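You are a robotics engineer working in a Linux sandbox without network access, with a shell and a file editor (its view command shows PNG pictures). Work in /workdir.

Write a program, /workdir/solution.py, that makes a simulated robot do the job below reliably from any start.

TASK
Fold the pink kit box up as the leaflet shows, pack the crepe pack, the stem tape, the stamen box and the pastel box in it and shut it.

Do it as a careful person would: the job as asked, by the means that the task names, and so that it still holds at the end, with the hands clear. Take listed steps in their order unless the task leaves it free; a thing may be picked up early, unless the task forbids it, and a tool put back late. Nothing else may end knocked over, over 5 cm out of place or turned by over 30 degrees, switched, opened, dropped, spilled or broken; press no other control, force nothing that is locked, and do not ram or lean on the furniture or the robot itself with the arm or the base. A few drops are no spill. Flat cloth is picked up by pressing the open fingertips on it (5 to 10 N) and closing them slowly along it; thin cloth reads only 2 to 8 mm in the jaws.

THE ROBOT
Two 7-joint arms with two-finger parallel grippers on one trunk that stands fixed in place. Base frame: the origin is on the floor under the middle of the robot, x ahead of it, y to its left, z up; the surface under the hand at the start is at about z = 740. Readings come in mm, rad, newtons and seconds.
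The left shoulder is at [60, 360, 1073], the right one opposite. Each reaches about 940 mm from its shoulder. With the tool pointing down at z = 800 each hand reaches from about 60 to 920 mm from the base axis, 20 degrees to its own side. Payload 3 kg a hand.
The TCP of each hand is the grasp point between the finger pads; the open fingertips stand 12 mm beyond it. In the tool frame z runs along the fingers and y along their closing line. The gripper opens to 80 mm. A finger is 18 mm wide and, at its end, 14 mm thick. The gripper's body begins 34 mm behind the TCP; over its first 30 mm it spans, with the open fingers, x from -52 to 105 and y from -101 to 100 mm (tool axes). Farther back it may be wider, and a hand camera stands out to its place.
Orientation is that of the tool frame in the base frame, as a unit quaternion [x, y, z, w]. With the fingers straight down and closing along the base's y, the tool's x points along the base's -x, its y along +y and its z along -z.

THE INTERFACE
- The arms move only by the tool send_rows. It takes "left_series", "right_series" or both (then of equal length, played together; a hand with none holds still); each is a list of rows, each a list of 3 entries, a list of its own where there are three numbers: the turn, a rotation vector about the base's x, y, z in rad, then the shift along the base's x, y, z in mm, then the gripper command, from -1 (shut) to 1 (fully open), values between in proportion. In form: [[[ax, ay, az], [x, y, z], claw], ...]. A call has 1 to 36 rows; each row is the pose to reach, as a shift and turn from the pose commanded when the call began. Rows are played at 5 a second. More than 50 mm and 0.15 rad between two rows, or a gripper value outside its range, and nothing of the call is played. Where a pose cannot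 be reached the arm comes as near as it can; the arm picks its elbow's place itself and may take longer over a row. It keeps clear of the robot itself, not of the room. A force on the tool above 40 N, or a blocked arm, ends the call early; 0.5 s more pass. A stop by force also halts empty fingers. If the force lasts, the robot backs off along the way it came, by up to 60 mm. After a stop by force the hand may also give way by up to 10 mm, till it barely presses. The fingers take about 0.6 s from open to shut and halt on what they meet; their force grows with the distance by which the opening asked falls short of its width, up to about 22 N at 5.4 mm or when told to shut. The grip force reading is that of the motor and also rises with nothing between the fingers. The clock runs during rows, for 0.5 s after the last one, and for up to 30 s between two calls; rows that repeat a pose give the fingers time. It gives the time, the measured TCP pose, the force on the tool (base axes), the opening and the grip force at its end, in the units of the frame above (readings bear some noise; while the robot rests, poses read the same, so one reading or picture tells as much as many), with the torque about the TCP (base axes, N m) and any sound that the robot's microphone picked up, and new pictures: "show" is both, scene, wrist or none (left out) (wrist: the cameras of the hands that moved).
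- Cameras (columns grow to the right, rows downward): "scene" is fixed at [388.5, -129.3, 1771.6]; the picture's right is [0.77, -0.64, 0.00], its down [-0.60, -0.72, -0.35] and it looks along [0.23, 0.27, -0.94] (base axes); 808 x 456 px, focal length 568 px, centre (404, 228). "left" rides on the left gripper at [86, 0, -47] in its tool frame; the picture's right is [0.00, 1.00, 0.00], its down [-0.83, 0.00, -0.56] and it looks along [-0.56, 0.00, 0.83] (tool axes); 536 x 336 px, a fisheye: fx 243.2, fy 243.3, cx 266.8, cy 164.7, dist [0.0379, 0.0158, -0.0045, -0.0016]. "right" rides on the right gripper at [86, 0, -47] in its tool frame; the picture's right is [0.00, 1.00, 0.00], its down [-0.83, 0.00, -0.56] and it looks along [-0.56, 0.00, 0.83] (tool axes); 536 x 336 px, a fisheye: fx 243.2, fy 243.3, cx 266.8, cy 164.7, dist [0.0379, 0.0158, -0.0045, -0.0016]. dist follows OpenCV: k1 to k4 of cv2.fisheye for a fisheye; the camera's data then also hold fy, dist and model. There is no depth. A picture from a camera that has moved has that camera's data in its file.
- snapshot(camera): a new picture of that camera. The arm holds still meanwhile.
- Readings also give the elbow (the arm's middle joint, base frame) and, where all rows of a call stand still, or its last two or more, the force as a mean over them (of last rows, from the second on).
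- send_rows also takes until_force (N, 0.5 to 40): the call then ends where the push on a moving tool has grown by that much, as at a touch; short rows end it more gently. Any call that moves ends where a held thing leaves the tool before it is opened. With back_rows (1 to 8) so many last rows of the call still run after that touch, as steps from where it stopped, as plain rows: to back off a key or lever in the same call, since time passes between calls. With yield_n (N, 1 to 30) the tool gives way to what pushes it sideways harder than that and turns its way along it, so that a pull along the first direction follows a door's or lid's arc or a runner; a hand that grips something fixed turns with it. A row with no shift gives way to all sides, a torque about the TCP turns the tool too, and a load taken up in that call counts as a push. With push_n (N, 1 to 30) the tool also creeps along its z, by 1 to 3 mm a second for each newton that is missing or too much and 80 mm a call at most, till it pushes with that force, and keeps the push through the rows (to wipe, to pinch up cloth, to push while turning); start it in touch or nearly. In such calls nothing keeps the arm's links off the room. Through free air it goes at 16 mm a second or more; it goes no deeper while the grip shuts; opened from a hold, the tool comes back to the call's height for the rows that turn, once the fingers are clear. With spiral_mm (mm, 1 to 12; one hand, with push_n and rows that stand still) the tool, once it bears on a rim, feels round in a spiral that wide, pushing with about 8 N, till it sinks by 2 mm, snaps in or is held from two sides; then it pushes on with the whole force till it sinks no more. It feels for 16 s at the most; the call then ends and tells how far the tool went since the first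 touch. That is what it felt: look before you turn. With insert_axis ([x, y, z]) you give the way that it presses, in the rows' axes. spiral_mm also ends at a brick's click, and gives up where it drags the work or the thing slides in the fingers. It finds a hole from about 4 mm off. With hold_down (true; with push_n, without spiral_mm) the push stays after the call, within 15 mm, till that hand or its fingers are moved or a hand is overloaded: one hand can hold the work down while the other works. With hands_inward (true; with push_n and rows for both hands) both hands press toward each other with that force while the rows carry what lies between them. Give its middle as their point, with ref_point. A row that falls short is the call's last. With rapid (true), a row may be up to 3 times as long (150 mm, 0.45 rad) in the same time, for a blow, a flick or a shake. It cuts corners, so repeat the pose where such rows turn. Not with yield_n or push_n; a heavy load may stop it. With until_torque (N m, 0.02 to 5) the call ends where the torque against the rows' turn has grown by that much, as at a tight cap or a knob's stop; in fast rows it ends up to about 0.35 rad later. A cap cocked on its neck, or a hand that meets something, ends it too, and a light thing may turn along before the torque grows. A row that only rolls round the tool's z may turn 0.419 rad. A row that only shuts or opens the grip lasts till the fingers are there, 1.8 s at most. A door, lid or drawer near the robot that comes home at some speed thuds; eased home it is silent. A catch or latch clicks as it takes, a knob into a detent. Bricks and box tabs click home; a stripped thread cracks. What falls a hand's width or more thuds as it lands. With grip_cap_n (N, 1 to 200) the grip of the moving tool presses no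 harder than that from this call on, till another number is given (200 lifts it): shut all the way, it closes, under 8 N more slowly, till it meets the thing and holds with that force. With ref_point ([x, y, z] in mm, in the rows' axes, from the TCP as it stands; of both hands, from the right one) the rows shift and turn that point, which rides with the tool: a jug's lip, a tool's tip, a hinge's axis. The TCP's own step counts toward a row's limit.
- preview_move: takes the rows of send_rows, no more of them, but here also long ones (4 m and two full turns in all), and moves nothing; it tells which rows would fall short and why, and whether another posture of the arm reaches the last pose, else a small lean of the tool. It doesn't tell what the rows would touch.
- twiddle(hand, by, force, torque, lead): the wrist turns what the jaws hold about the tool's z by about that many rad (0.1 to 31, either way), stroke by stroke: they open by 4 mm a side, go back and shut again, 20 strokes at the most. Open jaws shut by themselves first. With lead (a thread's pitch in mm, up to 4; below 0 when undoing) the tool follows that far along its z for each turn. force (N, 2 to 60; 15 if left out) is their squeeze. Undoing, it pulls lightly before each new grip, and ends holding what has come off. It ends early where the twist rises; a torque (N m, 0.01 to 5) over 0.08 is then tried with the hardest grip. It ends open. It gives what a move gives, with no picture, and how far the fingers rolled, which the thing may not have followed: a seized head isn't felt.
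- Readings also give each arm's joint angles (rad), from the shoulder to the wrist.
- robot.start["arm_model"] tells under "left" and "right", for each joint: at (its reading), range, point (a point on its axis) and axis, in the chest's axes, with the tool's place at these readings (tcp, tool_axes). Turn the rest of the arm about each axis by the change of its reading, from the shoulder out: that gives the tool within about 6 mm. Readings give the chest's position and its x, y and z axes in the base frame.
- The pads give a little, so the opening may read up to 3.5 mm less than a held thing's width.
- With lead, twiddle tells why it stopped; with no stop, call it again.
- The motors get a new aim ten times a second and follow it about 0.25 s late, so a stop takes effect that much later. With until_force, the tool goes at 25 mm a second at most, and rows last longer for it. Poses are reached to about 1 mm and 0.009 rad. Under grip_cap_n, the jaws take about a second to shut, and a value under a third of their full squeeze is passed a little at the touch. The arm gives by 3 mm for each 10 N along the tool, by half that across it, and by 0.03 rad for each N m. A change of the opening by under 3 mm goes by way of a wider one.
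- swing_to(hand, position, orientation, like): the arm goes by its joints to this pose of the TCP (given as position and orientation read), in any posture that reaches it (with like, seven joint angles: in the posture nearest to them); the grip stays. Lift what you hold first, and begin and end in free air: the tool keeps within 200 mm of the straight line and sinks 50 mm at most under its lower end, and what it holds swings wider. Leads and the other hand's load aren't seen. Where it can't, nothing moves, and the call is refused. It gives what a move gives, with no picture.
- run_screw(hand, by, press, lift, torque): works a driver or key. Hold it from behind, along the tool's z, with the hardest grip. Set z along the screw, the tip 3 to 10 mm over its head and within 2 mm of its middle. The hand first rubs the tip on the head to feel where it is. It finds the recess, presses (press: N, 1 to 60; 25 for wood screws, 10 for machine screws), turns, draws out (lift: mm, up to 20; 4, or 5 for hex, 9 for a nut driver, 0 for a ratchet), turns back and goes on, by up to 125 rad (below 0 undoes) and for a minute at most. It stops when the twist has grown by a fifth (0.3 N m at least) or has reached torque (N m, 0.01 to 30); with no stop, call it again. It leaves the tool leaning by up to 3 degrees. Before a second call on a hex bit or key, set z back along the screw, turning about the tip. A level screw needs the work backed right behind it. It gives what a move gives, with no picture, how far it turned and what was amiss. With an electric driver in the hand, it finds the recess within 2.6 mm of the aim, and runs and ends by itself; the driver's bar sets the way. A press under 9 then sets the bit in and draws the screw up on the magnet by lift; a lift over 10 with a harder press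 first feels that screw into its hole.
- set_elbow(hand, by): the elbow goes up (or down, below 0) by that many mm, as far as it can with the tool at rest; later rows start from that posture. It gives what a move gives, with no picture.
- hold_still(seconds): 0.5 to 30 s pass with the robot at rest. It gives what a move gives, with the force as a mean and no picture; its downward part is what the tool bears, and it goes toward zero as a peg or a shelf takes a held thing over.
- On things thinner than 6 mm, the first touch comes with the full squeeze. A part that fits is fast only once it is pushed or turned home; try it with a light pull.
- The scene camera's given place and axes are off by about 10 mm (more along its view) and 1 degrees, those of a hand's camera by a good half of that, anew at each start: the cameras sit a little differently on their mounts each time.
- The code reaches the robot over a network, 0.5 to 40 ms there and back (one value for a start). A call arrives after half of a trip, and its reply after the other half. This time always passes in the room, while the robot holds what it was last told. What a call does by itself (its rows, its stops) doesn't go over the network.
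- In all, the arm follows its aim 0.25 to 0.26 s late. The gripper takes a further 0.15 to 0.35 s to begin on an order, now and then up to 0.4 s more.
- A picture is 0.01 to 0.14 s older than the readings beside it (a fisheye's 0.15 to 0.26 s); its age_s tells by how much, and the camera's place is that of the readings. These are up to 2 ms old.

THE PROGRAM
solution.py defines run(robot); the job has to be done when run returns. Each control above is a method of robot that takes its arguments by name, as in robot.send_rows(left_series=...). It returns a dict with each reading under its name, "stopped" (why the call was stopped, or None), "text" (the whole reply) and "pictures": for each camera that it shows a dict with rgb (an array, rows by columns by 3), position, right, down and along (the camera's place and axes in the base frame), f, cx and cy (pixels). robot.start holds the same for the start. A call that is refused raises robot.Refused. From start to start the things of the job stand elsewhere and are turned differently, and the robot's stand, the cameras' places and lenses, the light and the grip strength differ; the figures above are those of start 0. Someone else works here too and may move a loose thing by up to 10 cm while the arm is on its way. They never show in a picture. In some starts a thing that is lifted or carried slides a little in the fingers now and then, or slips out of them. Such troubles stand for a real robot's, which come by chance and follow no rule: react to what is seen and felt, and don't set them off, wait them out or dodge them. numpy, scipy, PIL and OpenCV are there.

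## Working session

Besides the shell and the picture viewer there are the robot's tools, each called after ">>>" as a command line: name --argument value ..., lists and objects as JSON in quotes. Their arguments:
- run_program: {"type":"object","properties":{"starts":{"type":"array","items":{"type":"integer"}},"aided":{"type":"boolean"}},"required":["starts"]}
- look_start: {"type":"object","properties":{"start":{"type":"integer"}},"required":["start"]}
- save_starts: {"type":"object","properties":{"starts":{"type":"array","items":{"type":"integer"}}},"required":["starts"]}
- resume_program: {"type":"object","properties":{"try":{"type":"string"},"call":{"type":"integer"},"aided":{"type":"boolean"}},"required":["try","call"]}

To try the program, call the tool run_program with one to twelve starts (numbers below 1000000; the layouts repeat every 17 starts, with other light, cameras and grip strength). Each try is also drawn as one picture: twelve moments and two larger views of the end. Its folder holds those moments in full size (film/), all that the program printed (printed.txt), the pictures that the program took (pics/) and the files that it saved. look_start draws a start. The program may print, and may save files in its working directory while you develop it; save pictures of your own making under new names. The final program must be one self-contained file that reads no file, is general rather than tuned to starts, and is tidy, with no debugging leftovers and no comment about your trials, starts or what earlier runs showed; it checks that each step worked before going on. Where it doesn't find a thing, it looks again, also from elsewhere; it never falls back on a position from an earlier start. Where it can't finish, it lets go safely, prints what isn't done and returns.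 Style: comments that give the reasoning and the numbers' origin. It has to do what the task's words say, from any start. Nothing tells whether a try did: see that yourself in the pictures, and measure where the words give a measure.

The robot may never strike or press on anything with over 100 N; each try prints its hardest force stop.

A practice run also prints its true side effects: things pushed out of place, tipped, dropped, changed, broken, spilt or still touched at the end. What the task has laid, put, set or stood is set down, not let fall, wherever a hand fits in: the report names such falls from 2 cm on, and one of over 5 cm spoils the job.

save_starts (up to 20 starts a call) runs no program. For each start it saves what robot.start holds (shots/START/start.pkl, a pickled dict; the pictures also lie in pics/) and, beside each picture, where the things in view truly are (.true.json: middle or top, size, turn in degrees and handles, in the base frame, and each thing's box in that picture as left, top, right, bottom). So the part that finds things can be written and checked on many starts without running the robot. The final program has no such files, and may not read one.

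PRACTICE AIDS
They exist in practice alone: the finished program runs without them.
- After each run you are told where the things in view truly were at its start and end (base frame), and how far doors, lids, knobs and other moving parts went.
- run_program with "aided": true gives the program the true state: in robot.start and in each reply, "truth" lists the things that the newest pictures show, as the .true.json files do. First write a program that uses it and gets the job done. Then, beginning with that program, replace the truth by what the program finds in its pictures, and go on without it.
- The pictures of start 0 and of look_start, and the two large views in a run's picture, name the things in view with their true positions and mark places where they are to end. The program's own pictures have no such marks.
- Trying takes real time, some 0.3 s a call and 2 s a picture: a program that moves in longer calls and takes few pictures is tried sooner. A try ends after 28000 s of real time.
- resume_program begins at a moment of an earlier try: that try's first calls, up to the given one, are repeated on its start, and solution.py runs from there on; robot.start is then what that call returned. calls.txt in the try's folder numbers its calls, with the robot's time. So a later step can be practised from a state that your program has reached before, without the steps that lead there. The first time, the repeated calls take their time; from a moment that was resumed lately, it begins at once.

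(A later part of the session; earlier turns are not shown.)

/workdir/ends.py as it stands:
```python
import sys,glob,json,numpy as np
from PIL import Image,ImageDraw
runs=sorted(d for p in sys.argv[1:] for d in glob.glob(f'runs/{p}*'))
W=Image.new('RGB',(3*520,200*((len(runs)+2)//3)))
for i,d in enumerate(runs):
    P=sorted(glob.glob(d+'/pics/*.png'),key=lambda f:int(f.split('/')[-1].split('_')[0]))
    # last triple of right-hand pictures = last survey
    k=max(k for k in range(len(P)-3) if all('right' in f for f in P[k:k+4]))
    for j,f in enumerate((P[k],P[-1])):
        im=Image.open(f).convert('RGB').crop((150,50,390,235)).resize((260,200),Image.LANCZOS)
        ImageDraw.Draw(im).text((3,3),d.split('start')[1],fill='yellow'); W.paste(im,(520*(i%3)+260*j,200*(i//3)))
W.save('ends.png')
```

```bash
cd /workdir && wc solution.py && python lint.py; grep -nE "open\(|imwrite|\.save\(|pickle|truth|DEBUG|debug|start [0-9]|trial|earlier run|import " solution.py; grep -n "print(" solution.py; sed -n 1,330p solution.py
```

```text
 1232  8042 63841 solution.py
unused globals {'run'}
unused attrs set()
unknown attrs set()
8:import re
9:from contextlib import suppress
10:from functools import partial
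11:from itertools import product
13:import cv2
14:import numpy as np
15:from numpy.linalg import norm
16:from scipy.spatial.transform import Rotation
421:                for trial in [{**state, key: state[key] + way * step * scale} for way in (1, -1)]:
422:                    value = score(trial)
424:                        state, best = trial, value
439:        trial = at(change)
440:        placed = folded(trial)
441:        return np.concatenate([np.sum((view.pixels(trial, placed, points) - found) * normal, axis=1)
479:                    key=lambda trial: score(trial) - 3 * abs(trial[name] - expected))
570:        def score(trial):
571:            return sum(float(np.vdot(self.silhouette(view, trial), vote)) for view, vote in zip(views, votes))
679:                print(f"Looking again: {why}.")
1224:            print(f"Stopped: {trouble}. Not done: {'; '.join(name for name, _ in steps[index:])}.")
1227:        print("The box is folded, packed and shut.")
1232:        print(f"The hands could not go aside: {trouble}.")
"""Folds the pink kit box as its leaflet shows, packs the four items in it and shuts it.

The hands' cameras fit a model of the blank, crease by crease, to its pink outline, and the
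items' outlines to their colours. One hand holds the box while the other pries a flap up and
bends it past its angle, as card springs back. Every step ends with a new look, and is repeated
if its result is not there. Lengths are in mm, angles in degrees, heights over the table.
"""
import re
from contextlib import suppress
from functools import partial
from itertools import product

import cv2
import numpy as np
from numpy.linalg import norm
from scipy.spatial.transform import Rotation

LEFT, RIGHT = HANDS = ("left", "right")
SIDE_OF, OTHER = {LEFT: 1, RIGHT: -1}, {LEFT: RIGHT, RIGHT: LEFT}
SHOULDER = {LEFT: np.array([60.0, 360.0]), RIGHT: np.array([60.0, -360.0])}
TABLE = 740.0
TIP, FLANK = 12, 8.5   # tool axes: a fingertip's end along z, and its side along x
LOW, HIGH = 80, 230    # fingertips this high clear the walls (53 mm), and the upright lid (206 mm)


class Trouble(Exception):
    """A step did not work."""


class OutOfReach(Trouble):
    """A joint is at its end, or the arms are in each other's way."""


def vec(*values):
    return np.array(values, float)


def sin(degrees):
    return np.sin(np.radians(degrees))


def cos(degrees):
    return np.cos(np.radians(degrees))


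def bearing(v):
    return np.degrees(np.arctan2(v[1], v[0]))


def wrap(degrees, period=360):
    return (degrees + period / 2) % period - period / 2


def rx(a):
    return np.array([[1, 0, 0], [0, cos(a), -sin(a)], [0, sin(a), cos(a)]])


def ry(a):
    return np.array([[cos(a), 0, sin(a)], [0, 1, 0], [-sin(a), 0, cos(a)]])


def rz(a):
    return np.array([[cos(a), -sin(a), 0], [sin(a), cos(a), 0], [0, 0, 1]])


def rotvec(matrix):
    return Rotation.from_matrix(matrix).as_rotvec()


def turn(vector):
    return Rotation.from_rotvec(vector).as_matrix()


def down(camera, lean=0, roll=0):
    """Fingers down and the camera toward the bearing `camera`; the hand leans toward
    its camera by `lean`, and `roll` lifts the finger to the left of that bearing."""
    return rz(camera) @ ry(lean) @ rx(roll) @ np.diag([1.0, -1.0, -1.0])


def within_reach(hand, place, near, far):
    """The x and y nearest to a place that lie between two distances from a shoulder."""
    arm = place[:2] - SHOULDER[hand]
    return SHOULDER[hand] + arm * np.clip(norm(arm), near, far) / norm(arm)


class Pose:
    """Place and axes of a TCP in the base frame, and the opening of its fingers."""

    def __init__(self, place, axes, gap):
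        self.place, self.axes, self.gap = np.array(place, float), axes, gap

    def shifted(self, by):
        return Pose(self.place + by, self.axes, self.gap)

    def opened(self, gap):
        return Pose(self.place, self.axes, gap)

    def raised(self, height):
        """The same with the fingertips at least so high over the table."""
        return self.shifted(vec(0, 0, max(0, TABLE + TIP + height - self.place[2])))


class Frame:
    """Axes that lie on the table: those of the box or of an item."""

    def __init__(self, x, y, yaw):
        self.origin, self.yaw, self.axes = vec(x, y, TABLE), yaw, rz(yaw)

    def world(self, points):
        return np.asarray(points, float) @ self.axes.T + self.origin

    def local(self, points):
        return (np.asarray(points, float) - self.origin) @ self.axes

    def pose(self, point, axes, gap, ref=(0, 0, TIP)):
        """The pose that puts the tool's point `ref` on `point` of this frame."""
        axes = self.axes @ axes
        return Pose(self.world(point) - axes @ vec(*ref), axes, gap)


ROOM = Frame(0, 0, 0)


class Arms:
    """Turns absolute poses into rows, and keeps track of the commanded poses."""

    def __init__(self, robot):
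        self.robot, self.now, self.clicks = robot, robot.start, 0
        self.aim = {hand: self.measured(hand) for hand in HANDS}

    def measured(self, hand):
        axes = Rotation.from_quat(self.now[hand + "_orientation"]).as_matrix()
        return Pose(self.now[hand + "_position"], axes, self.now[hand + "_opening"])

    def force(self, hand):
        return vec(*self.now.get(hand + "_mean force", self.now[hand + "_contact_force"]))

    def wait(self, seconds):
        self.now = self.robot.hold_still(seconds=seconds)

    def rows(self, paths, step):
        """Cuts paths with equally many poses into rows of at most `step` mm or step/100 rad."""
        rows = {hand: [self.aim[hand]] for hand in paths}
        for goals in zip(*paths.values()):
            legs = [(rows[hand][-1], goal, rotvec(goal.axes @ rows[hand][-1].axes.T))
                    for hand, goal in zip(paths, goals)]
            count = 1 + int(max(max(norm(b.place - a.place) / step,
                                    norm(spin) / min(0.14, step / 100))
                                for a, b, spin in legs))
            for hand, (a, b, spin) in zip(paths, legs):
                rows[hand] += [Pose(a.place + (b.place - a.place) * t, turn(spin * t) @ a.axes, b.gap)
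                               for t in np.arange(1, count + 1) / count]
        return {hand: poses[1:] for hand, poses in rows.items()}

    def series(self, rows):
        return {hand + "_series": [[rotvec(pose.axes @ self.aim[hand].axes.T).tolist(),
                                    (pose.place - self.aim[hand].place).tolist(),
                                    float(np.clip(pose.gap / 40 - 1, -1, 1))] for pose in poses]
                for hand, poses in rows.items()}

    def together(self, paths, step=30, rest=0, **options):
        """Plays a path for one hand or for each, and then `rest` rows in which arm and fingers
        settle. True where an until_force touch ended it."""
        rows = self.rows({h: p if isinstance(p, list) else [p] for h, p in paths.items()}, step)
        rows = {hand: poses + poses[-1:] * rest for hand, poses in rows.items()}
        while any(rows.values()):
            part = {hand: poses[:36] for hand, poses in rows.items()}
            self.now = self.robot.send_rows(**self.series(part), **options)
            self.aim.update({hand: poses[-1] for hand, poses in part.items()})
            self.clicks += "".join(re.findall("heard:.*", self.now["text"])).count("click")
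            stopped, wanted = self.now["stopped"], self.aim
            if stopped or "out of reach" in self.now["text"]:
                # The measured pose is now the commanded one; after a stop, for both hands.
                self.aim = {hand: self.measured(hand).opened(pose.gap) if stopped or hand in part else pose
                            for hand, pose in wanted.items()}
                if "out of reach" in self.now["text"] or "other arm" in stopped:
                    raise OutOfReach("a pose is out of an arm's reach")
                if "passed its limit" in stopped or "blocked" in stopped:
                    raise Trouble("an arm has met something")
                if "left the tool" not in stopped:
                    return True
                # Card that yields between the fingers also gives this stop, so both hands go
                # on; whoever carries an item checks the opening afterwards.
                row, count = re.search(r"row (\d+)", stopped), max(map(len, rows.values()))
                played = min(int(row.group(1)) if row else 36, count) - 1
                rows = self.rows({hand: rows.get(hand, [wanted[hand]] * count)[played:] for hand in HANDS}, step)
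            else:
                rows = {hand: poses[36:] for hand, poses in rows.items()}
        return False

    def move(self, hand, path, step=30, rest=0, **options):
        return self.together({hand: path}, step, rest, **options)

    def route(self, hand, goal, height):
        """Up, across and down, with the wrist turning the way that its last joint allows."""
        start, end = self.aim[hand].raised(height), goal.raised(height)
        # Joint 7 follows the hand's turn less the arm's; its range is centred on -45 degrees.
        swing = bearing(end.place[:2] - SHOULDER[hand]) - bearing(start.place[:2] - SHOULDER[hand])
        to_centre = swing + SIDE_OF[hand] * (-45 - np.degrees(self.now[hand + "_joint angles"][6]))
        spin = to_centre + wrap(bearing(end.axes[:, 0]) - bearing(start.axes[:, 0]) - to_centre)
        tip = rotvec(rz(-spin) @ end.axes @ start.axes.T)
        across = [Pose(start.place + (end.place - start.place) * t,
                       rz(spin * t) @ turn(tip * t) @ start.axes, goal.gap) for t in (1 / 3, 2 / 3, 1)]
        return [start] + across + [goal]

    def travel(self, goals, height=LOW, step=35):
        """Takes the hands to their goals by way of that height."""
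        def go():
            self.together({hand: self.route(hand, goal, height) for hand, goal in goals.items()}, step, rest=1)
        try:
            go()
        except OutOfReach:   # the arms part, and start anew from their usual posture
            close = norm(self.aim[LEFT].place - self.aim[RIGHT].place) < 400   # two hands' widths
            for hand in (RIGHT, LEFT):
                clear = self.aim[hand].raised(LOW)
                apart = clear.shifted((0, 150 * close * SIDE_OF[hand], 0))
                for pose in (clear, apart, apart.raised(HIGH)):
                    with suppress(Trouble):
                        self.move(hand, pose)
            self.straighten()
            go()

    def straighten(self):
        """Elbows drift on the way, till a shoulder joint is at its end. This brings them back up."""
        for hand, pose in self.aim.items():
            azimuth = np.radians(bearing(pose.place[:2] - SHOULDER[hand]))
            like = [-SIDE_OF[hand] * float(azimuth), 0.2, 0, 2, 0, 1, self.now[hand + "_joint angles"][6]]
            with suppress(self.robot.Refused):
                self.now = self.robot.swing_to(hand=hand, position=pose.place.tolist(), like=like,
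                                               orientation=Rotation.from_matrix(pose.axes).as_quat().tolist())


# ---------------------------------------------------------------- the box and how it is seen

def mirrored(outline):
    return [(-x, y) for x, y in outline[::-1]]


def symmetric(*half):
    return list(half) + mirrored(half)


class Panel:
    """A stiff piece of the blank. `crease` is the middle of the line that it turns about,
    `out` the bearing from there to its free edge, `outline` runs anticlockwise."""

    def __init__(self, parent, crease, out, outline):
        self.parent, self.crease, self.out = parent, vec(*crease, CARD / 2), out
        self.width = max((vec(*corner, 0) - self.crease) @ rz(out)[:, 0] for corner in outline)
        points, normals = [], []   # every 5 mm along the outline
        for a, b in zip(outline, outline[1:] + outline[:1]):
            edge = vec(*b, 0) - vec(*a, 0)
            for t in np.linspace(0, 1, 1 + int(norm(edge) / 5), endpoint=False):
                points.append(vec(*a, 0) + t * edge)
                normals.append(rz(bearing(edge) - 90)[:, 0] * (t > 0))   # a corner has none
        self.points, self.normals = np.array(points), np.array(normals)


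# The blank's die line, about the middle of its floor: x to its right side, y to its lid.
CARD = 3.0   # thick
SIDE = [(91.5, -78.2), (142.7, -78.2), (142.7, 78.2), (91.5, 78.2)]
EAR = [(95, 78.2), (140.7, 78.2), (140.7, 117), (131.5, 137.2), (95, 137.2)]
FRONT_EAR = [(x, -y) for x, y in EAR[::-1]]
WING = [(87, 139.5), (98, 142.5), (109, 151), (120, 166), (130.3, 187), (130.3, 262.5), (87, 280)]
PANELS = {
    "floor": Panel(None, (0, 0), 0, symmetric((91.5, -81.5), (91.5, 81.5))),
    "right side": Panel("floor", (91.5, 0), 0, SIDE),
    "left side": Panel("floor", (-91.5, 0), 180, mirrored(SIDE)),
    "right back ear": Panel("right side", (118, 78.2), 90, EAR),
    "left back ear": Panel("left side", (-118, 78.2), 90, mirrored(EAR)),
    "right front ear": Panel("right side", (118, -78.2), -90, FRONT_EAR),
    "left front ear": Panel("left side", (-118, -78.2), -90, mirrored(FRONT_EAR)),
    "front wall": Panel("floor", (0, -81.5), -90, symmetric((93, -132.5), (93, -81.5))),
    "wall top": Panel("front wall", (0, -132.5), -90, symmetric((89, -139.3), (89, -132.5))),
    "inner wall": Panel("wall top", (0, -139.3), -90,
                        symmetric((34, -188), (35, -191), (66, -191), (68, -188), (87, -188), (89, -139.3))),
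    "back wall": Panel("floor", (0, 81.5), 90, symmetric((92, 81.5), (92, 132.4))),
    "lid": Panel("back wall", (0, 132.4), 90, symmetric((87, 132.4), (87, 286))),
    "right wing": Panel("lid", (87, 225), 0, WING),
    "left wing": Panel("lid", (-87, 225), 180, mirrored(WING)),
    "flap": Panel("lid", (0, 286), 90, symmetric((82, 286), (72, 328.5))),
}
ENDS = np.cumsum([len(panel.points) for panel in PANELS.values()])[:-1]   # of the panels in a list of all points

# A state is a dict with the box's place, each panel's angle and each camera's mount error.
PLACE = ("x", "y", "yaw")
MOUNT = {hand: [(hand, k) for k in range(6)] for hand in HANDS}
MOUNT_ERROR = (6, 6, 12, 0.7, 0.7, 0.7)   # as given for a hand's camera: shifts, then turns


def frame_of(state):
    return Frame(*(state[key] for key in PLACE))


def folded(state):
    """For each panel the turn and shift that take it from the flat blank into the room."""
    frame = frame_of(state)
    placed = {"floor": (frame.axes, frame.origin)}
    for name, panel in PANELS.items():
        if panel.parent:
            axes, origin = placed[panel.parent]
            bend = rz(panel.out) @ ry(-state[name]) @ rz(-panel.out)
            placed[name] = axes @ bend, origin + axes @ (panel.crease - bend @ panel.crease)
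    return placed


def sample(image, pixels):
    """The image's values at an array of pixel places; 0 outside of it."""
    flat = pixels.reshape(len(pixels), -1, 2).astype(np.float32)
    return cv2.remap(image, flat, None, cv2.INTER_LINEAR).reshape(pixels.shape[:-1])


def chroma(rgb):
    """log(red / green) + i log(blue / green): shade leaves it alone, a colour cast only shifts it."""
    logs = np.log(cv2.GaussianBlur(rgb.astype(np.float32), (0, 0), 0.8) + 8)
    return logs[..., 0] - logs[..., 1] + 1j * (logs[..., 2] - logs[..., 1])


def table_chroma(rgb):
    """The table is the least red of the large surfaces in a picture."""
    colours = chroma(rgb)[rgb[..., 1] > 60]
    colours = colours[abs(colours.real - np.percentile(colours.real, 8)) < 0.04]
    return np.median(colours.real) + 1j * np.median(colours.imag)


FINGER_ROW = 232   # the fingers fill much of a hand camera's picture from this row down


class View:
    """A picture of a hand's camera, with its colours taken relative to the table's."""
```

```bash
cd /workdir && python ends.py 062 && cmp solution.py final_v3.py && echo same; for d in runs/06[012]_*; do echo "== $d"; sort $d/printed.txt | uniq -c; done; ls runs/062_start127 runs/062_start127/film; grep -n "has moved" -B22 -A8 solution.py
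```

```text
same
== runs/060_start114
      1 Looking again: an arm has met something.
      1 The box is folded, packed and shut.
== runs/060_start115
      1 The box is folded, packed and shut.
== runs/060_start116
      1 Looking again: an arm has met something.
      1 The box is folded, packed and shut.
== runs/060_start117
      1 The box is folded, packed and shut.
== runs/060_start118
      3 Looking again: an arm has met something.
      1 The box is folded, packed and shut.
== runs/060_start125
      1 The box is folded, packed and shut.
== runs/061_start119
      1 Looking again: an arm has met something.
      1 The box is folded, packed and shut.
== runs/061_start120
      2 Looking again: an arm has met something.
      1 The box is folded, packed and shut.
== runs/061_start121
      1 Looking again: an arm has met something.
      1 The box is folded, packed and shut.
== runs/061_start122
      1 The box is folded, packed and shut.
== runs/061_start123
      1 The box is folded, packed and shut.
== runs/061_start124
      1 The box is folded, packed and shut.
== runs/062_start126
      1 The box is folded, packed and shut.
== runs/062_start127
      8 Looking again: the box has moved.
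      1 The box is folded, packed and shut.
== runs/062_start128
      1 Looking again: an arm has met something.
      1 Looking again: the right wing does not come up.
      1 Looking again: the stamen box is not between the fingers.
      1 The box is folded, packed and shut.
== runs/062_start129
      1 The box is folded, packed and shut.
== runs/062_start130
      1 The box is folded, packed and shut.
runs/062_start127:
calls.txt
film
film.png
pics
printed.txt
solution.py

runs/062_start127/film:
00_0s.png
01_39s.png
02_89s.png
03_133s.png
04_198s.png
05_319s.png
06_455s.png
07_698s.png
08_816s.png
09_957s.png
10_1198s.png
11_1374s.png
716-        return self.views(*HANDS)
717-
718-    def look(self, *watched):
719-        """Takes the box's place and angles from new pictures; searches for it where they disagree."""
720-        for elsewhere in (0, 0, -80, 80):
721-            views = self.overview(self.box.world(MIDDLE) + elsewhere)
722-            state = track(views, self.state, watched)
723-            if misfit(views, state) < MISFIT:
724-                self.state = state
725-                return
726-            self.state = search(views, self.state, (0, -45, 45))
727-        raise Trouble("the box is not seen in the shape that it should have")
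728-
729-    def has_moved(self, views):
730-        """True for a shift by more than the 8 mm that the fingers' approaches leave free."""
731-        state = track(views, self.state)
732-        return misfit(views, state) > MISFIT or norm(frame_of(state).world(MIDDLE) - self.box.world(MIDDLE)) > 8
733-
734-    def hover(self, poses):
735-        """Goes to above the poses, and checks with the first hand's camera that the box is still there."""
736-        self.arms.travel({hand: pose.raised(LOW) for hand, pose in poses.items()})
737-        if self.has_moved(self.views(next(iter(poses)))):
738:            raise Trouble("the box has moved")
739-
740-    def calibrate(self):
741-        """The flat blank is a known pattern: views of it from two heights and three sides give
742-        each camera's mount error. False where they do not fit together."""
743-        for hand, cameras in ((LEFT, (200, 110, 20)), (RIGHT, (180, 270, 360))):
744-            views = [self.view_over(hand, self.box.world(MIDDLE), HIGH, cameras[0])]
745-            views += [self.view_over(hand, self.box.world((0, y, 0)) + 50 * rz(camera)[:, 0], 110, camera)
746-                      for y, camera in zip((-90, 69, 230), cameras)]
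```

View /workdir/ends.png

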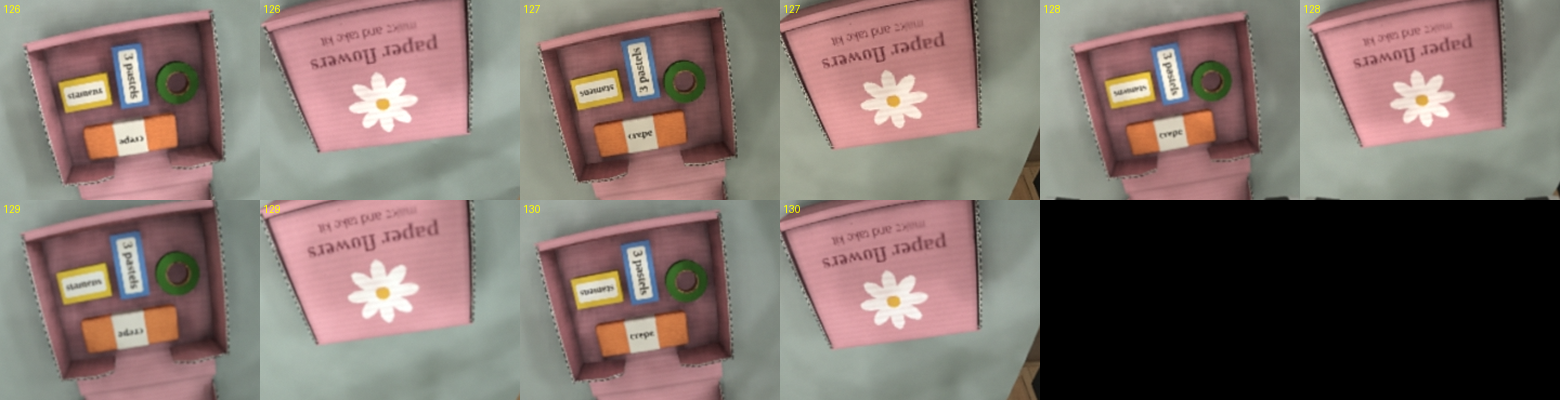

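View /workdir/runs/062_start127/film.png

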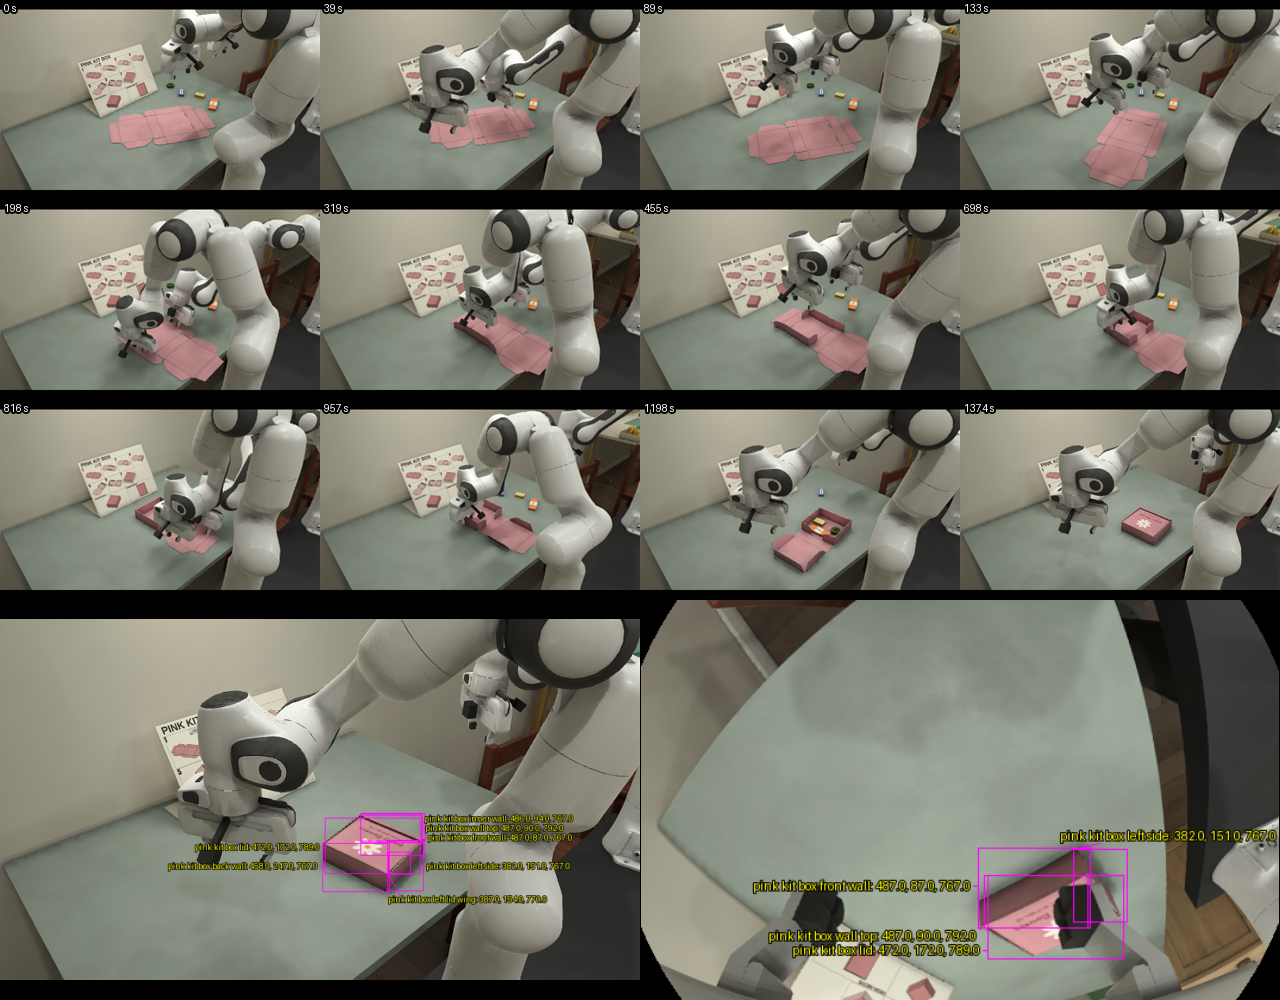

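```bash
cd /workdir && sed -n 330,800p solution.py
```

```text
    """A picture of a hand's camera, with its colours taken relative to the table's."""

    def __init__(self, hand, picture, table):
        self.hand, self.picture = hand, picture
        rgb = picture["rgb"].astype(np.float32)
        self.colour, self.lit = chroma(rgb) - table, rgb.max(axis=2) > 24
        self.lit[FINGER_ROW:] = False
        self.table = self.lit & (abs(self.colour) < 0.04)   # five times the grain
        self.pink = self.hued(19, 17, 0.18)
        self.redness = cv2.GaussianBlur(rgb[..., 0] - float(np.exp(table.real)) * rgb[..., 1], (0, 0), 0.6)
        self.votes = self.pink.astype(np.float32) - self.table

    def hued(self, hue, spread, strength):
        """The pixels whose chroma has that bearing from the table's, and at least that distance."""
        return self.lit & (abs(wrap(np.angle(self.colour, deg=True) - hue)) < spread) & (abs(self.colour) > strength)

    def camera(self, state):
        """Axes (rows) and place of the camera, corrected for its mount's error."""
        error = vec(*(state[key] for key in MOUNT[self.hand]))
        axes = np.array([self.picture[key] for key in ("right", "down", "along")])
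        return turn(np.radians(error[3:])) @ axes, self.picture["position"] + error[:3] @ axes

    def project(self, state, points):
        axes, place = self.camera(state)
        lens, rays = self.picture, (points - place) @ axes.T
        aside = np.hypot(rays[:, 0], rays[:, 1]) + 1e-9
        angle = np.arctan2(aside, rays[:, 2])
        # The lens polynomial holds only within the picture, which ends near 1.2 rad.
        scale = angle * np.polyval([*lens["dist"][::-1], 1], np.minimum(angle, 1.3) ** 2) / aside
        return rays[:, :2] * scale[:, None] * (lens["f"], lens["fy"]) + (lens["cx"], lens["cy"])

    def drawn(self, outlines):
        mask = np.zeros(self.lit.shape, np.uint8)
        for outline in outlines:
            cv2.fillPoly(mask, [np.round(outline * 8).astype(np.int32)], 1, shift=3)
        return mask

    def faces(self, state, placed):
        """For each panel the outline of the face that is turned to the camera."""
        eye = self.camera(state)[1]
        return {name: PANELS[name].points + (0, 0, CARD * ((eye - origin) @ axes[:, 2] > CARD / 2))
                for name, (axes, origin) in placed.items()}

    def pixels(self, state, placed, points):
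        in_room = [points[name] @ axes.T + origin for name, (axes, origin) in placed.items()]
        return self.project(state, np.vstack(in_room))

    def silhouette(self, state, placed):
        return self.drawn(np.split(self.pixels(state, placed, self.faces(state, placed)), ENDS))

    def edges(self, state, window):
        """Pairs the model's silhouette with the pink's boundary within `window` pixels across it."""
        placed = folded(state)
        faces = self.faces(state, placed)
        at = self.pixels(state, placed, faces)
        across = self.pixels(state, placed, {name: faces[name] + PANELS[name].normals for name in faces}) - at
        along = self.pixels(state, placed, {name: faces[name] + PANELS[name].normals @ rz(90) for name in faces}) - at
        normal = along[:, ::-1] * (1, -1) / (norm(along, axis=1)[:, None] + 1e-9)
        normal *= np.sign(np.sum(normal * across, axis=1))[:, None]

        def profile(image, start, steps):
            return sample(image, start[:, None] + np.asarray(steps)[:, None] * normal[:, None])
        mask = profile(self.drawn(np.split(at, ENDS)), at, (-4, -2, 2, 4, 6))
        # Of the steps from pink to not pink along each normal, the nearest is taken.
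        steps = np.arange(-window - 1, window + 2)
        pink = profile(self.pink.astype(np.float32), at, steps) > 0.5
        drops = pink[:, :-1] & ~pink[:, 1:]
        middle = steps[:-1] + 0.5
        found = at + middle[np.argmax(drops / (1 + abs(middle)), axis=1)][:, None] * normal
        # The edge lies at the centroid of the fall in redness, and bare table must follow it.
        fall = np.maximum(-np.diff(profile(self.redness, found, np.arange(-3.5, 3))), 0) ** 2 + 1e-6
        found += (fall @ np.arange(-3, 3) / fall.sum(axis=1))[:, None] * normal
        votes = profile(self.votes, found, (-4, -2, 4, 6, 8, 11))
        good = (np.all(mask == (1, 1, 0, 0, 0), axis=1) & drops.any(axis=1)
                & (votes[:, :2].min(axis=1) > 0.5) & (np.sum(votes[:, 2:] < -0.5, axis=1) >= 2))
        return {name: faces[name][keep] for name, keep in zip(faces, np.split(good, ENDS))}, found[good], normal[good]


def agreement(views, state):
    """Pink pixels less table pixels that the model covers."""
    placed = folded(state)
    return sum(float(np.vdot(view.silhouette(state, placed).astype(np.float32), view.votes)) for view in views)


def climb(score, state, steps, rounds):
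    """Pattern search: steps in one key at a time while that helps, then halves the steps."""
    best = score(state)
    for scale in 0.5 ** np.arange(rounds):
        for _ in range(12):
            before = best
            for key, step in steps.items():
                for trial in [{**state, key: state[key] + way * step * scale} for way in (1, -1)]:
                    value = score(trial)
                    if value > best:
                        state, best = trial, value
            if best == before:
                break
    return state


def fit(views, state, doubt, windows=(10, 5, 3)):
    """Fits the keys in `doubt` to the edges, each held to its present value with that
    standard deviation."""
    start, spread = vec(*(state[key] for key in doubt)), vec(*doubt.values())

    def at(change):
        return {**state, **dict(zip(doubt, start + change * spread))}

    def misses(change):
        trial = at(change)
        placed = folded(trial)
        return np.concatenate([np.sum((view.pixels(trial, placed, points) - found) * normal, axis=1)
                               for view, (points, found, normal) in zip(views, pairs)])
    change, unit = np.zeros(len(doubt)), np.eye(len(doubt))
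    for window in np.repeat(windows, 2):
        pairs = [view.edges(at(change), window) for view in views]
        for _ in range(2):
            miss = misses(change)
            slope = np.array([misses(change + 1e-3 * way) - miss for way in unit]) / 1e-3
            weight = 1 / (1 + (4 * miss / window) ** 2)   # one pixel of noise; strays count less
            stiffness = slope * weight @ slope.T + unit
            change = change - np.linalg.solve(stiffness, slope @ (weight * miss) + change)
    return at(change)


def misfit(views, state):
    """How much bare table the model covers, as a share of the pink that it covers."""
    placed = folded(state)
    masks = [view.silhouette(state, placed) > 0 for view in views]
    return ((100 + sum(view.table[mask].sum() for view, mask in zip(views, masks)))
            / (1 + sum(view.pink[mask].sum() for view, mask in zip(views, masks))))


def search(views, state, turns):
    """Finds the box anywhere on the table, from first guesses that are turned by `turns`."""
    score = partial(agreement, views)
    x, y = GRID[peak(cv2.GaussianBlur(from_above(views, state, [view.pink for view in views]), (0, 0), 16))]
    return max((climb(score, {**state, "x": x, "y": y, "yaw": state["yaw"] + by}, {"x": 40, "y": 40, "yaw": 15}, 3)
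                for by in turns), key=score)


def track(views, state, watched=()):
    """Follows the box from its expected state. The `watched` creases are tried at all angles;
    a degree off the expected one costs 3 pixels, so a hidden panel keeps its angle."""
    score = partial(agreement, views)
    state = climb(score, state, {"x": 6, "y": 6, "yaw": 2}, 2)
    for name in watched:
        expected = state[name]
        state = max(({**state, name: angle} for angle in (expected, *range(-10, 105, 10))),
                    key=lambda trial: score(trial) - 3 * abs(trial[name] - expected))
    return fit(views, state, {"x": 5, "y": 5, "yaw": 2, **{name: 3 for name in PANELS if state[name]}})


# ---------------------------------------------------------------- the items and how they are seen

CELL = 5   # of a grid over all of the table that the arms reach
GRID = np.stack(np.meshgrid(np.arange(150.0, 1050, CELL), np.arange(-550.0, 700, CELL), indexing="ij"), axis=-1)


def peak(image):
    return np.unravel_index(np.argmax(image), image.shape)


def disc(middle, radius):
    return norm(GRID - middle[:2], axis=-1) < radius


def clearance(mask):
    """For each cell its distance from a mask, up to a metre; below 0 within the mask."""
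    outside, inside = (cv2.distanceTransform(np.uint8(part), cv2.DIST_L2, 5) for part in (mask == 0, mask > 0))
    return CELL * np.clip(outside - inside, -200, 200)


def least(image, points):
    return sample(image, (points[:, 1::-1] - GRID[0, 0, ::-1]) / CELL).min()


def from_above(views, state, masks, height=0):
    """For each cell of a plane over the table, the share of its views in which a mask is set."""
    points = np.insert(GRID.reshape(-1, 2), 2, TABLE + height, axis=1)
    hits = seen = 0
    for view, mask in zip(views, masks):
        pixels = view.project(state, points).reshape(GRID.shape)
        clear = np.all((pixels > (40, 0)) & (pixels < (496, FINGER_ROW)), axis=-1)   # within the lens's circle
        hits, seen = hits + clear * sample(mask.astype(np.float32), pixels), seen + clear
    return (hits / np.maximum(seen, 1)).astype(np.float32)


class Chart:
    """What some views show of the table top, cell by cell."""

    def __init__(self, views, state):
        self.bare = from_above(views, state, [view.table for view in views])
        self.card = from_above(views, state, [view.pink for view in views])
        # A table is convex, so whatever lies outside its hull is floor or furniture.
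        solid = cv2.morphologyEx(np.uint8(self.bare > 0.6), cv2.MORPH_OPEN, np.ones((3, 3)))
        patches = cv2.findContours(solid, cv2.RETR_EXTERNAL, cv2.CHAIN_APPROX_SIMPLE)[0]
        self.top = np.zeros_like(solid)
        if patches:
            cv2.fillConvexPoly(self.top, cv2.convexHull(max(patches, key=cv2.contourArea)), 1)
        self.from_edge = clearance(1 - self.top)

    def room(self, points, size):
        """How far the points keep from things of `size` or more, the box aside; below 0 within one."""
        things = np.uint8(self.bare + self.card < 0.4) * self.top
        return least(clearance(cv2.morphologyEx(things, cv2.MORPH_OPEN, np.ones((size // CELL,) * 2))), points)

    def free_spot(self, low, high):
        """The place within a rectangle that has most bare table round it. The table's edge
        counts as 50 mm nearer, as the hand stands out that much farther than an item."""
        room = np.minimum(clearance(cv2.medianBlur(np.uint8(self.bare <= 0.4), 3)), self.from_edge - 50)
        return GRID[peak(np.where(np.all((GRID >= low) & (GRID <= high), axis=-1), room, -np.inf))]


class Item:
    """`colour` is its hue against the table's, the hue's spread and its least strength. The fingers
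    take it `off_middle` along its length; `spot` is their place in the box, and that length's bearing."""

    def __init__(self, name, size, colour, spot, off_middle=0):
        self.name, self.colour, self.spot, self.off_middle = name, colour, spot, off_middle
        self.length, self.width, self.height = size
        self.round = self.length == self.width
        outline = [(cos(a), sin(a)) for a in range(0, 360, 20)] if self.round else symmetric((1, -1), (1, 1))
        self.corners = np.array([(x / 2, y / 2, z) for x, y in outline for z in (0, 1)]) * size
        self.frame = self.blocked_at = None   # where it is, and where a grasp of it has just met something

    def silhouette(self, view, state):
        pixels = view.project(state, frame_of(state).world(self.corners))
        return view.drawn([cv2.convexHull(pixels.astype(np.float32))]).astype(np.float32)

    def find(self, views, state, region):
        """Lays the item's outline on the region's densest patch of its colour. None if there is none."""
        masks = [view.hued(*self.colour).astype(np.float32) for view in views]
        coloured = from_above(views, state, masks, self.height) * region
        densest = GRID[peak(cv2.GaussianBlur(coloured, (0, 0), self.length / 3 / CELL))]
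        near = disc(densest, self.length)   # a label may part the colour
        x, y = np.average(GRID[near], axis=0, weights=coloured[near] + 1e-6)
        # White labels cover up to two thirds of a top, so other colours count little against it.
        votes = [cv2.GaussianBlur(mask, (0, 0), 1.5) - 0.2 for mask in masks]

        def score(trial):
            return sum(float(np.vdot(self.silhouette(view, trial), vote)) for view, vote in zip(views, votes))
        best = max((climb(score, {**state, "x": x, "y": y, "yaw": yaw}, {"x": 6, "y": 6, "yaw": 12}, 5)
                    for yaw in (0, 60, 120)), key=score)
        shapes = [self.silhouette(view, best) for view in views]
        # In one view at least, the colour must fill a fifth of the outline, and be more than a speck.
        if any(np.vdot(shape, mask) > 100 + 0.2 * shape.sum() for shape, mask in zip(shapes, masks)):
            return frame_of(best)
        return None


# In the task's order. The spots leave 4 mm or more round the fingers, which are 26 mm thick at
# the walls' top. The last item goes between two others, so it is held by the end that juts out.
ITEMS = (("crepe pack", (110, 42, 17), (-38, 14, 0.35), (8, 46, 180)),
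         ("stem tape", (48, 48, 16), (-122, 22, 0.35), (-53, -9, 199)),
         ("stamen box", (55, 36, 17), (-79, 11, 0.4), (49, -17, 180)),
         ("pastel box", (70, 32, 16), (130, 25, 0.2), (-4, -48, -90), 22))
GRASP = 8   # the fingertips go halfway down an item; in the box the hand's body then clears the walls


# ---------------------------------------------------------------- the job

ASIDE = {LEFT: ROOM.pose((430, 560, HIGH), down(120), 80), RIGHT: ROOM.pose((450, -200, HIGH), down(240), 80)}

# Places that the box is slid to. There both arms reach the creases that are next without their
# wrists meeting, between the robot's plate (x < 170) and the leaflet at the back (x > 780).
TRAY_PLACE, WING_PLACE, LID_PLACE = Frame(520, 250, 95), Frame(640, 200, 95), Frame(470, 170, 10)
TURNING_SPOT = vec(470, 300)
MIDDLE = (0, 69, 0)                  # of the flat blank, which sweeps a radius of 273 mm about it
WALLS = (91.5, 79)                   # from the floor's middle
MISFIT = 0.04                        # an outline that is about 5 mm off covers this share of table
# Corners of where the right hand reaches any grasp: beside that sweep, and later beside the folded box.
PARKING, LATE_PARKING = ((430, -330), (720, -85)), ((430, -330), (680, -35))

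# Tool axes: the lower edge of the hand's body, and its camera.
HAND_OUTLINE = np.array([(x, y, -50) for x in (-30, 30) for y in range(-100, 101, 25)]
                        + [(x, y, -45) for x in (-52, 70, 105) for y in (-25, 25)])


class Flap:
    """What stands out beyond a crease, and how it is worked with the box at `place`. The fingers,
    `gap` apart, bend it by `bend` with the hand leaning by `lean`. `holder` is the other hand's
    x and y on the card, its camera's bearing and its lean. Two creases that lie `2 * beyond`
    apart are bent as one."""

    def __init__(self, name, place, bend=0, lean=0, holder=None, gap=50, width=None, beyond=0):
        panel = PANELS[name]
        self.name, self.place, self.bend, self.lean, self.holder, self.gap = name, place, bend, lean, holder, gap
        self.out, self.width, self.thickness = panel.out, width or panel.width, 2 * beyond
        self.crease = panel.crease + beyond * rz(panel.out)[:, 0]
        self.camera_in = panel.out == -90   # the front faces the leaflet, so the camera turns away
        self.rest = min(90, 0.58 * bend)    # this card keeps that share of a bend held for 15 s

    def lean_at(self, angle):
        """The hand leans out as it comes in, which keeps the two wrists apart."""
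        return self.lean * np.clip((angle - 30) / 60, 0, 1)


# Listed under the hand that folds them. A crease bends by 160 degrees at most.
SIDES = {LEFT: Flap("right side", TRAY_PLACE, 150, 25, (-59, 0, 180, 10)),
         RIGHT: Flap("left side", TRAY_PLACE, 150, 25, (59, 0, 0, 10))}
INNER = Flap("wall top", TRAY_PLACE, 170, 0, (0, 115, 90, 15), gap=36, width=52, beyond=3.5)
FRONT = Flap("front wall", TRAY_PLACE, holder=INNER.holder, width=52.5)
# The lid has no catch. The right wing and the flap are folded short of a right angle, so that
# they spring against the walls and hold it by friction.
WINGS = {LEFT: Flap("right wing", WING_PLACE, 100, 20, (-55, 220, 180, 10), gap=36),
         RIGHT: Flap("left wing", WING_PLACE, 158, 20, (55, 220, 0, 10), gap=36)}
TUCK = Flap("flap", LID_PLACE, 138, 20, (0, 165, -90, 10))
LID = Flap("back wall", LID_PLACE)


class Job:
    def __init__(self, robot):
        self.robot, self.arms = robot, Arms(robot)
        self.items = [Item(*values) for values in ITEMS]   # those that are still to be packed
        self.state = dict.fromkeys([*PLACE, *PANELS, *MOUNT[LEFT], *MOUNT[RIGHT]], 0.0)
        self.table, self.chart = {}, None

    @property
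    def box(self):
        return frame_of(self.state)

    def steps(self):
        """The work in the leaflet's order."""
        yield "find the blank and the items", self.find_things
        yield "make room for folding", self.make_room
        for hand, side in SIDES.items():
            yield f"raise the {side.name}", partial(self.fold, hand, side)
        for hand, end in ((LEFT, 1), (RIGHT, -1), (LEFT, -1), (RIGHT, 1)):
            name = f"{OTHER[hand]} {'back' if end > 0 else 'front'} ear"
            yield f"fold the {name} in", partial(self.fold_ear, hand, end, name)
        yield "crease the inner wall", partial(self.fold, LEFT, INNER)
        yield "raise and lock the front wall", self.lock_front
        for hand, flap in (*WINGS.items(), (LEFT, TUCK)):
            yield f"raise the lid's {flap.name}", partial(self.fold, hand, flap)
        for item in self.items:
            yield f"pack the {item.name}", partial(self.pack, item)
        yield "shut the lid", self.shut

    def until(self, done, attempt, look, tries=6):
        """Repeats an attempt, each followed by a new look, till its result is there."""
        why = "the result is not seen"
        for _ in range(tries):
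            if done():
                return
            try:
                attempt()
            except (Trouble, self.robot.Refused) as trouble:
                why = str(trouble)
                print(f"Looking again: {why}.")
            self.let_go()
            look()
        if not done():
            raise Trouble(why)

    def let_go(self):
        """Opens shut fingers a little and lifts the hands straight up, one that holds down last."""
        arms = self.arms
        with suppress(Trouble):
            arms.together({hand: pose.opened(pose.gap or arms.measured(hand).gap + 8)
                           for hand, pose in arms.aim.items()}, rest=1)
        for hand in sorted(HANDS, key=lambda each: arms.force(each)[2]):
            with suppress(Trouble):
                arms.move(hand, arms.aim[hand].raised(LOW), step=20)

    # ---- looking

    def views(self, *hands):
        self.arms.wait(0.5)   # a picture is up to 0.26 s older than the camera's reported place
        pictures = {hand: self.robot.snapshot(camera=hand)["pictures"][hand] for hand in hands}
        return [View(hand, picture, self.table.setdefault(hand, table_chroma(picture["rgb"])))
                for hand, picture in pictures.items()]

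    def view_over(self, hand, place, height, camera):
        """A view about `place`, from within the arm's reach and well short of the leaflet."""
        x, y = within_reach(hand, place, 400, 700)
        pose = ROOM.pose((min(x, 620), y, height), down(camera, -15), 80)
        self.arms.travel({hand: pose, OTHER[hand]: ASIDE[OTHER[hand]]})
        return self.views(hand)[0]

    def overview(self, place):
        """Both hands look down on a place from either side, as near to it as both reach."""
        x, y = np.clip(place[:2], (420, 0), (600, 300))
        poses = {hand: ROOM.pose((x, y + 110 * side, HIGH), down(90 * side, 5), 80) for hand, side in SIDE_OF.items()}
        self.arms.travel(poses, HIGH if self.state["back wall"] > 15 else LOW)
        self.arms.straighten()
        return self.views(*HANDS)

    def look(self, *watched):
        """Takes the box's place and angles from new pictures; searches for it where they disagree."""
        for elsewhere in (0, 0, -80, 80):
            views = self.overview(self.box.world(MIDDLE) + elsewhere)
            state = track(views, self.state, watched)
            if misfit(views, state) < MISFIT:
                self.state = state
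                return
            self.state = search(views, self.state, (0, -45, 45))
        raise Trouble("the box is not seen in the shape that it should have")

    def has_moved(self, views):
        """True for a shift by more than the 8 mm that the fingers' approaches leave free."""
        state = track(views, self.state)
        return misfit(views, state) > MISFIT or norm(frame_of(state).world(MIDDLE) - self.box.world(MIDDLE)) > 8

    def hover(self, poses):
        """Goes to above the poses, and checks with the first hand's camera that the box is still there."""
        self.arms.travel({hand: pose.raised(LOW) for hand, pose in poses.items()})
        if self.has_moved(self.views(next(iter(poses)))):
            raise Trouble("the box has moved")

    def calibrate(self):
        """The flat blank is a known pattern: views of it from two heights and three sides give
        each camera's mount error. False where they do not fit together."""
        for hand, cameras in ((LEFT, (200, 110, 20)), (RIGHT, (180, 270, 360))):
            views = [self.view_over(hand, self.box.world(MIDDLE), HIGH, cameras[0])]
            views += [self.view_over(hand, self.box.world((0, y, 0)) + 50 * rz(camera)[:, 0], 110, camera)
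                      for y, camera in zip((-90, 69, 230), cameras)]
            doubt = {"x": 30, "y": 30, "yaw": 10, **dict(zip(MOUNT[hand], MOUNT_ERROR))}
            state = fit(views, self.state, doubt, (20, 10, 5, 3))
            if misfit(views, state) > MISFIT / 4:
                return False
            self.state = state
        return True

    def find_things(self):
        for place in ((520, 200), (600, 300), (450, 50), (520, 200)):
            views = self.overview(place)
            self.state = search(views, self.state, range(-135, 225, 45))
            if misfit(views, self.state) < 4 * MISFIT and self.calibrate():
                self.survey()
                return
        raise Trouble("no flat pink blank is seen")

    def survey(self):
        """The right hand looks into the box and over its half of the table for the items,
        and from three more places if one is missing."""
        views = []
        for stops in ([(self.box.origin, 270), (vec(620, -100), 0), (vec(540, -220), 270), (vec(500, -40), 270)],
                      [(vec(620, 150), 0), (vec(400, 0), 180), (vec(620, -350), 270)]):
            views += [self.view_over(RIGHT, place, HIGH, camera) for place, camera in stops]
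            self.arms.straighten()
            if self.has_moved(views[:1]):
                self.look()
            self.chart = Chart(views, self.state)
            for item in self.items:
                item.frame = item.find(views, self.state, self.chart.top)
            if all(item.frame for item in self.items):
                return
        raise Trouble("not seen: " + ", ".join(item.name for item in self.items if not item.frame))

    # ---- room for the work

    def make_room(self):
        def clear(item):   # of the blank's sweep and of the fingers beside it
            return norm(item.frame.world(item.corners)[:, :2] - TURNING_SPOT, axis=1).min() > 320
        for item in self.items:
            self.until(partial(clear, item), partial(self.shift, item, False), self.survey)
        self.look()
        self.slide_blank(TURNING_SPOT, None, 30)
        self.slide_blank(TURNING_SPOT, TRAY_PLACE.yaw, 30)
        self.bring_to(TRAY_PLACE)
        self.calibrate()   # here both hands get right over the blank, which refines their mounts

    def lies_at(self, place, slack):
        """4 mm count as a degree, as they do at the lid's end."""
        return norm(place.origin - self.box.origin) < slack and abs(wrap(place.yaw - self.box.yaw)) < slack / 4

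    def bring_to(self, place):
        if self.lies_at(place, 26):
            return
        if self.state["right side"] > 70:
```

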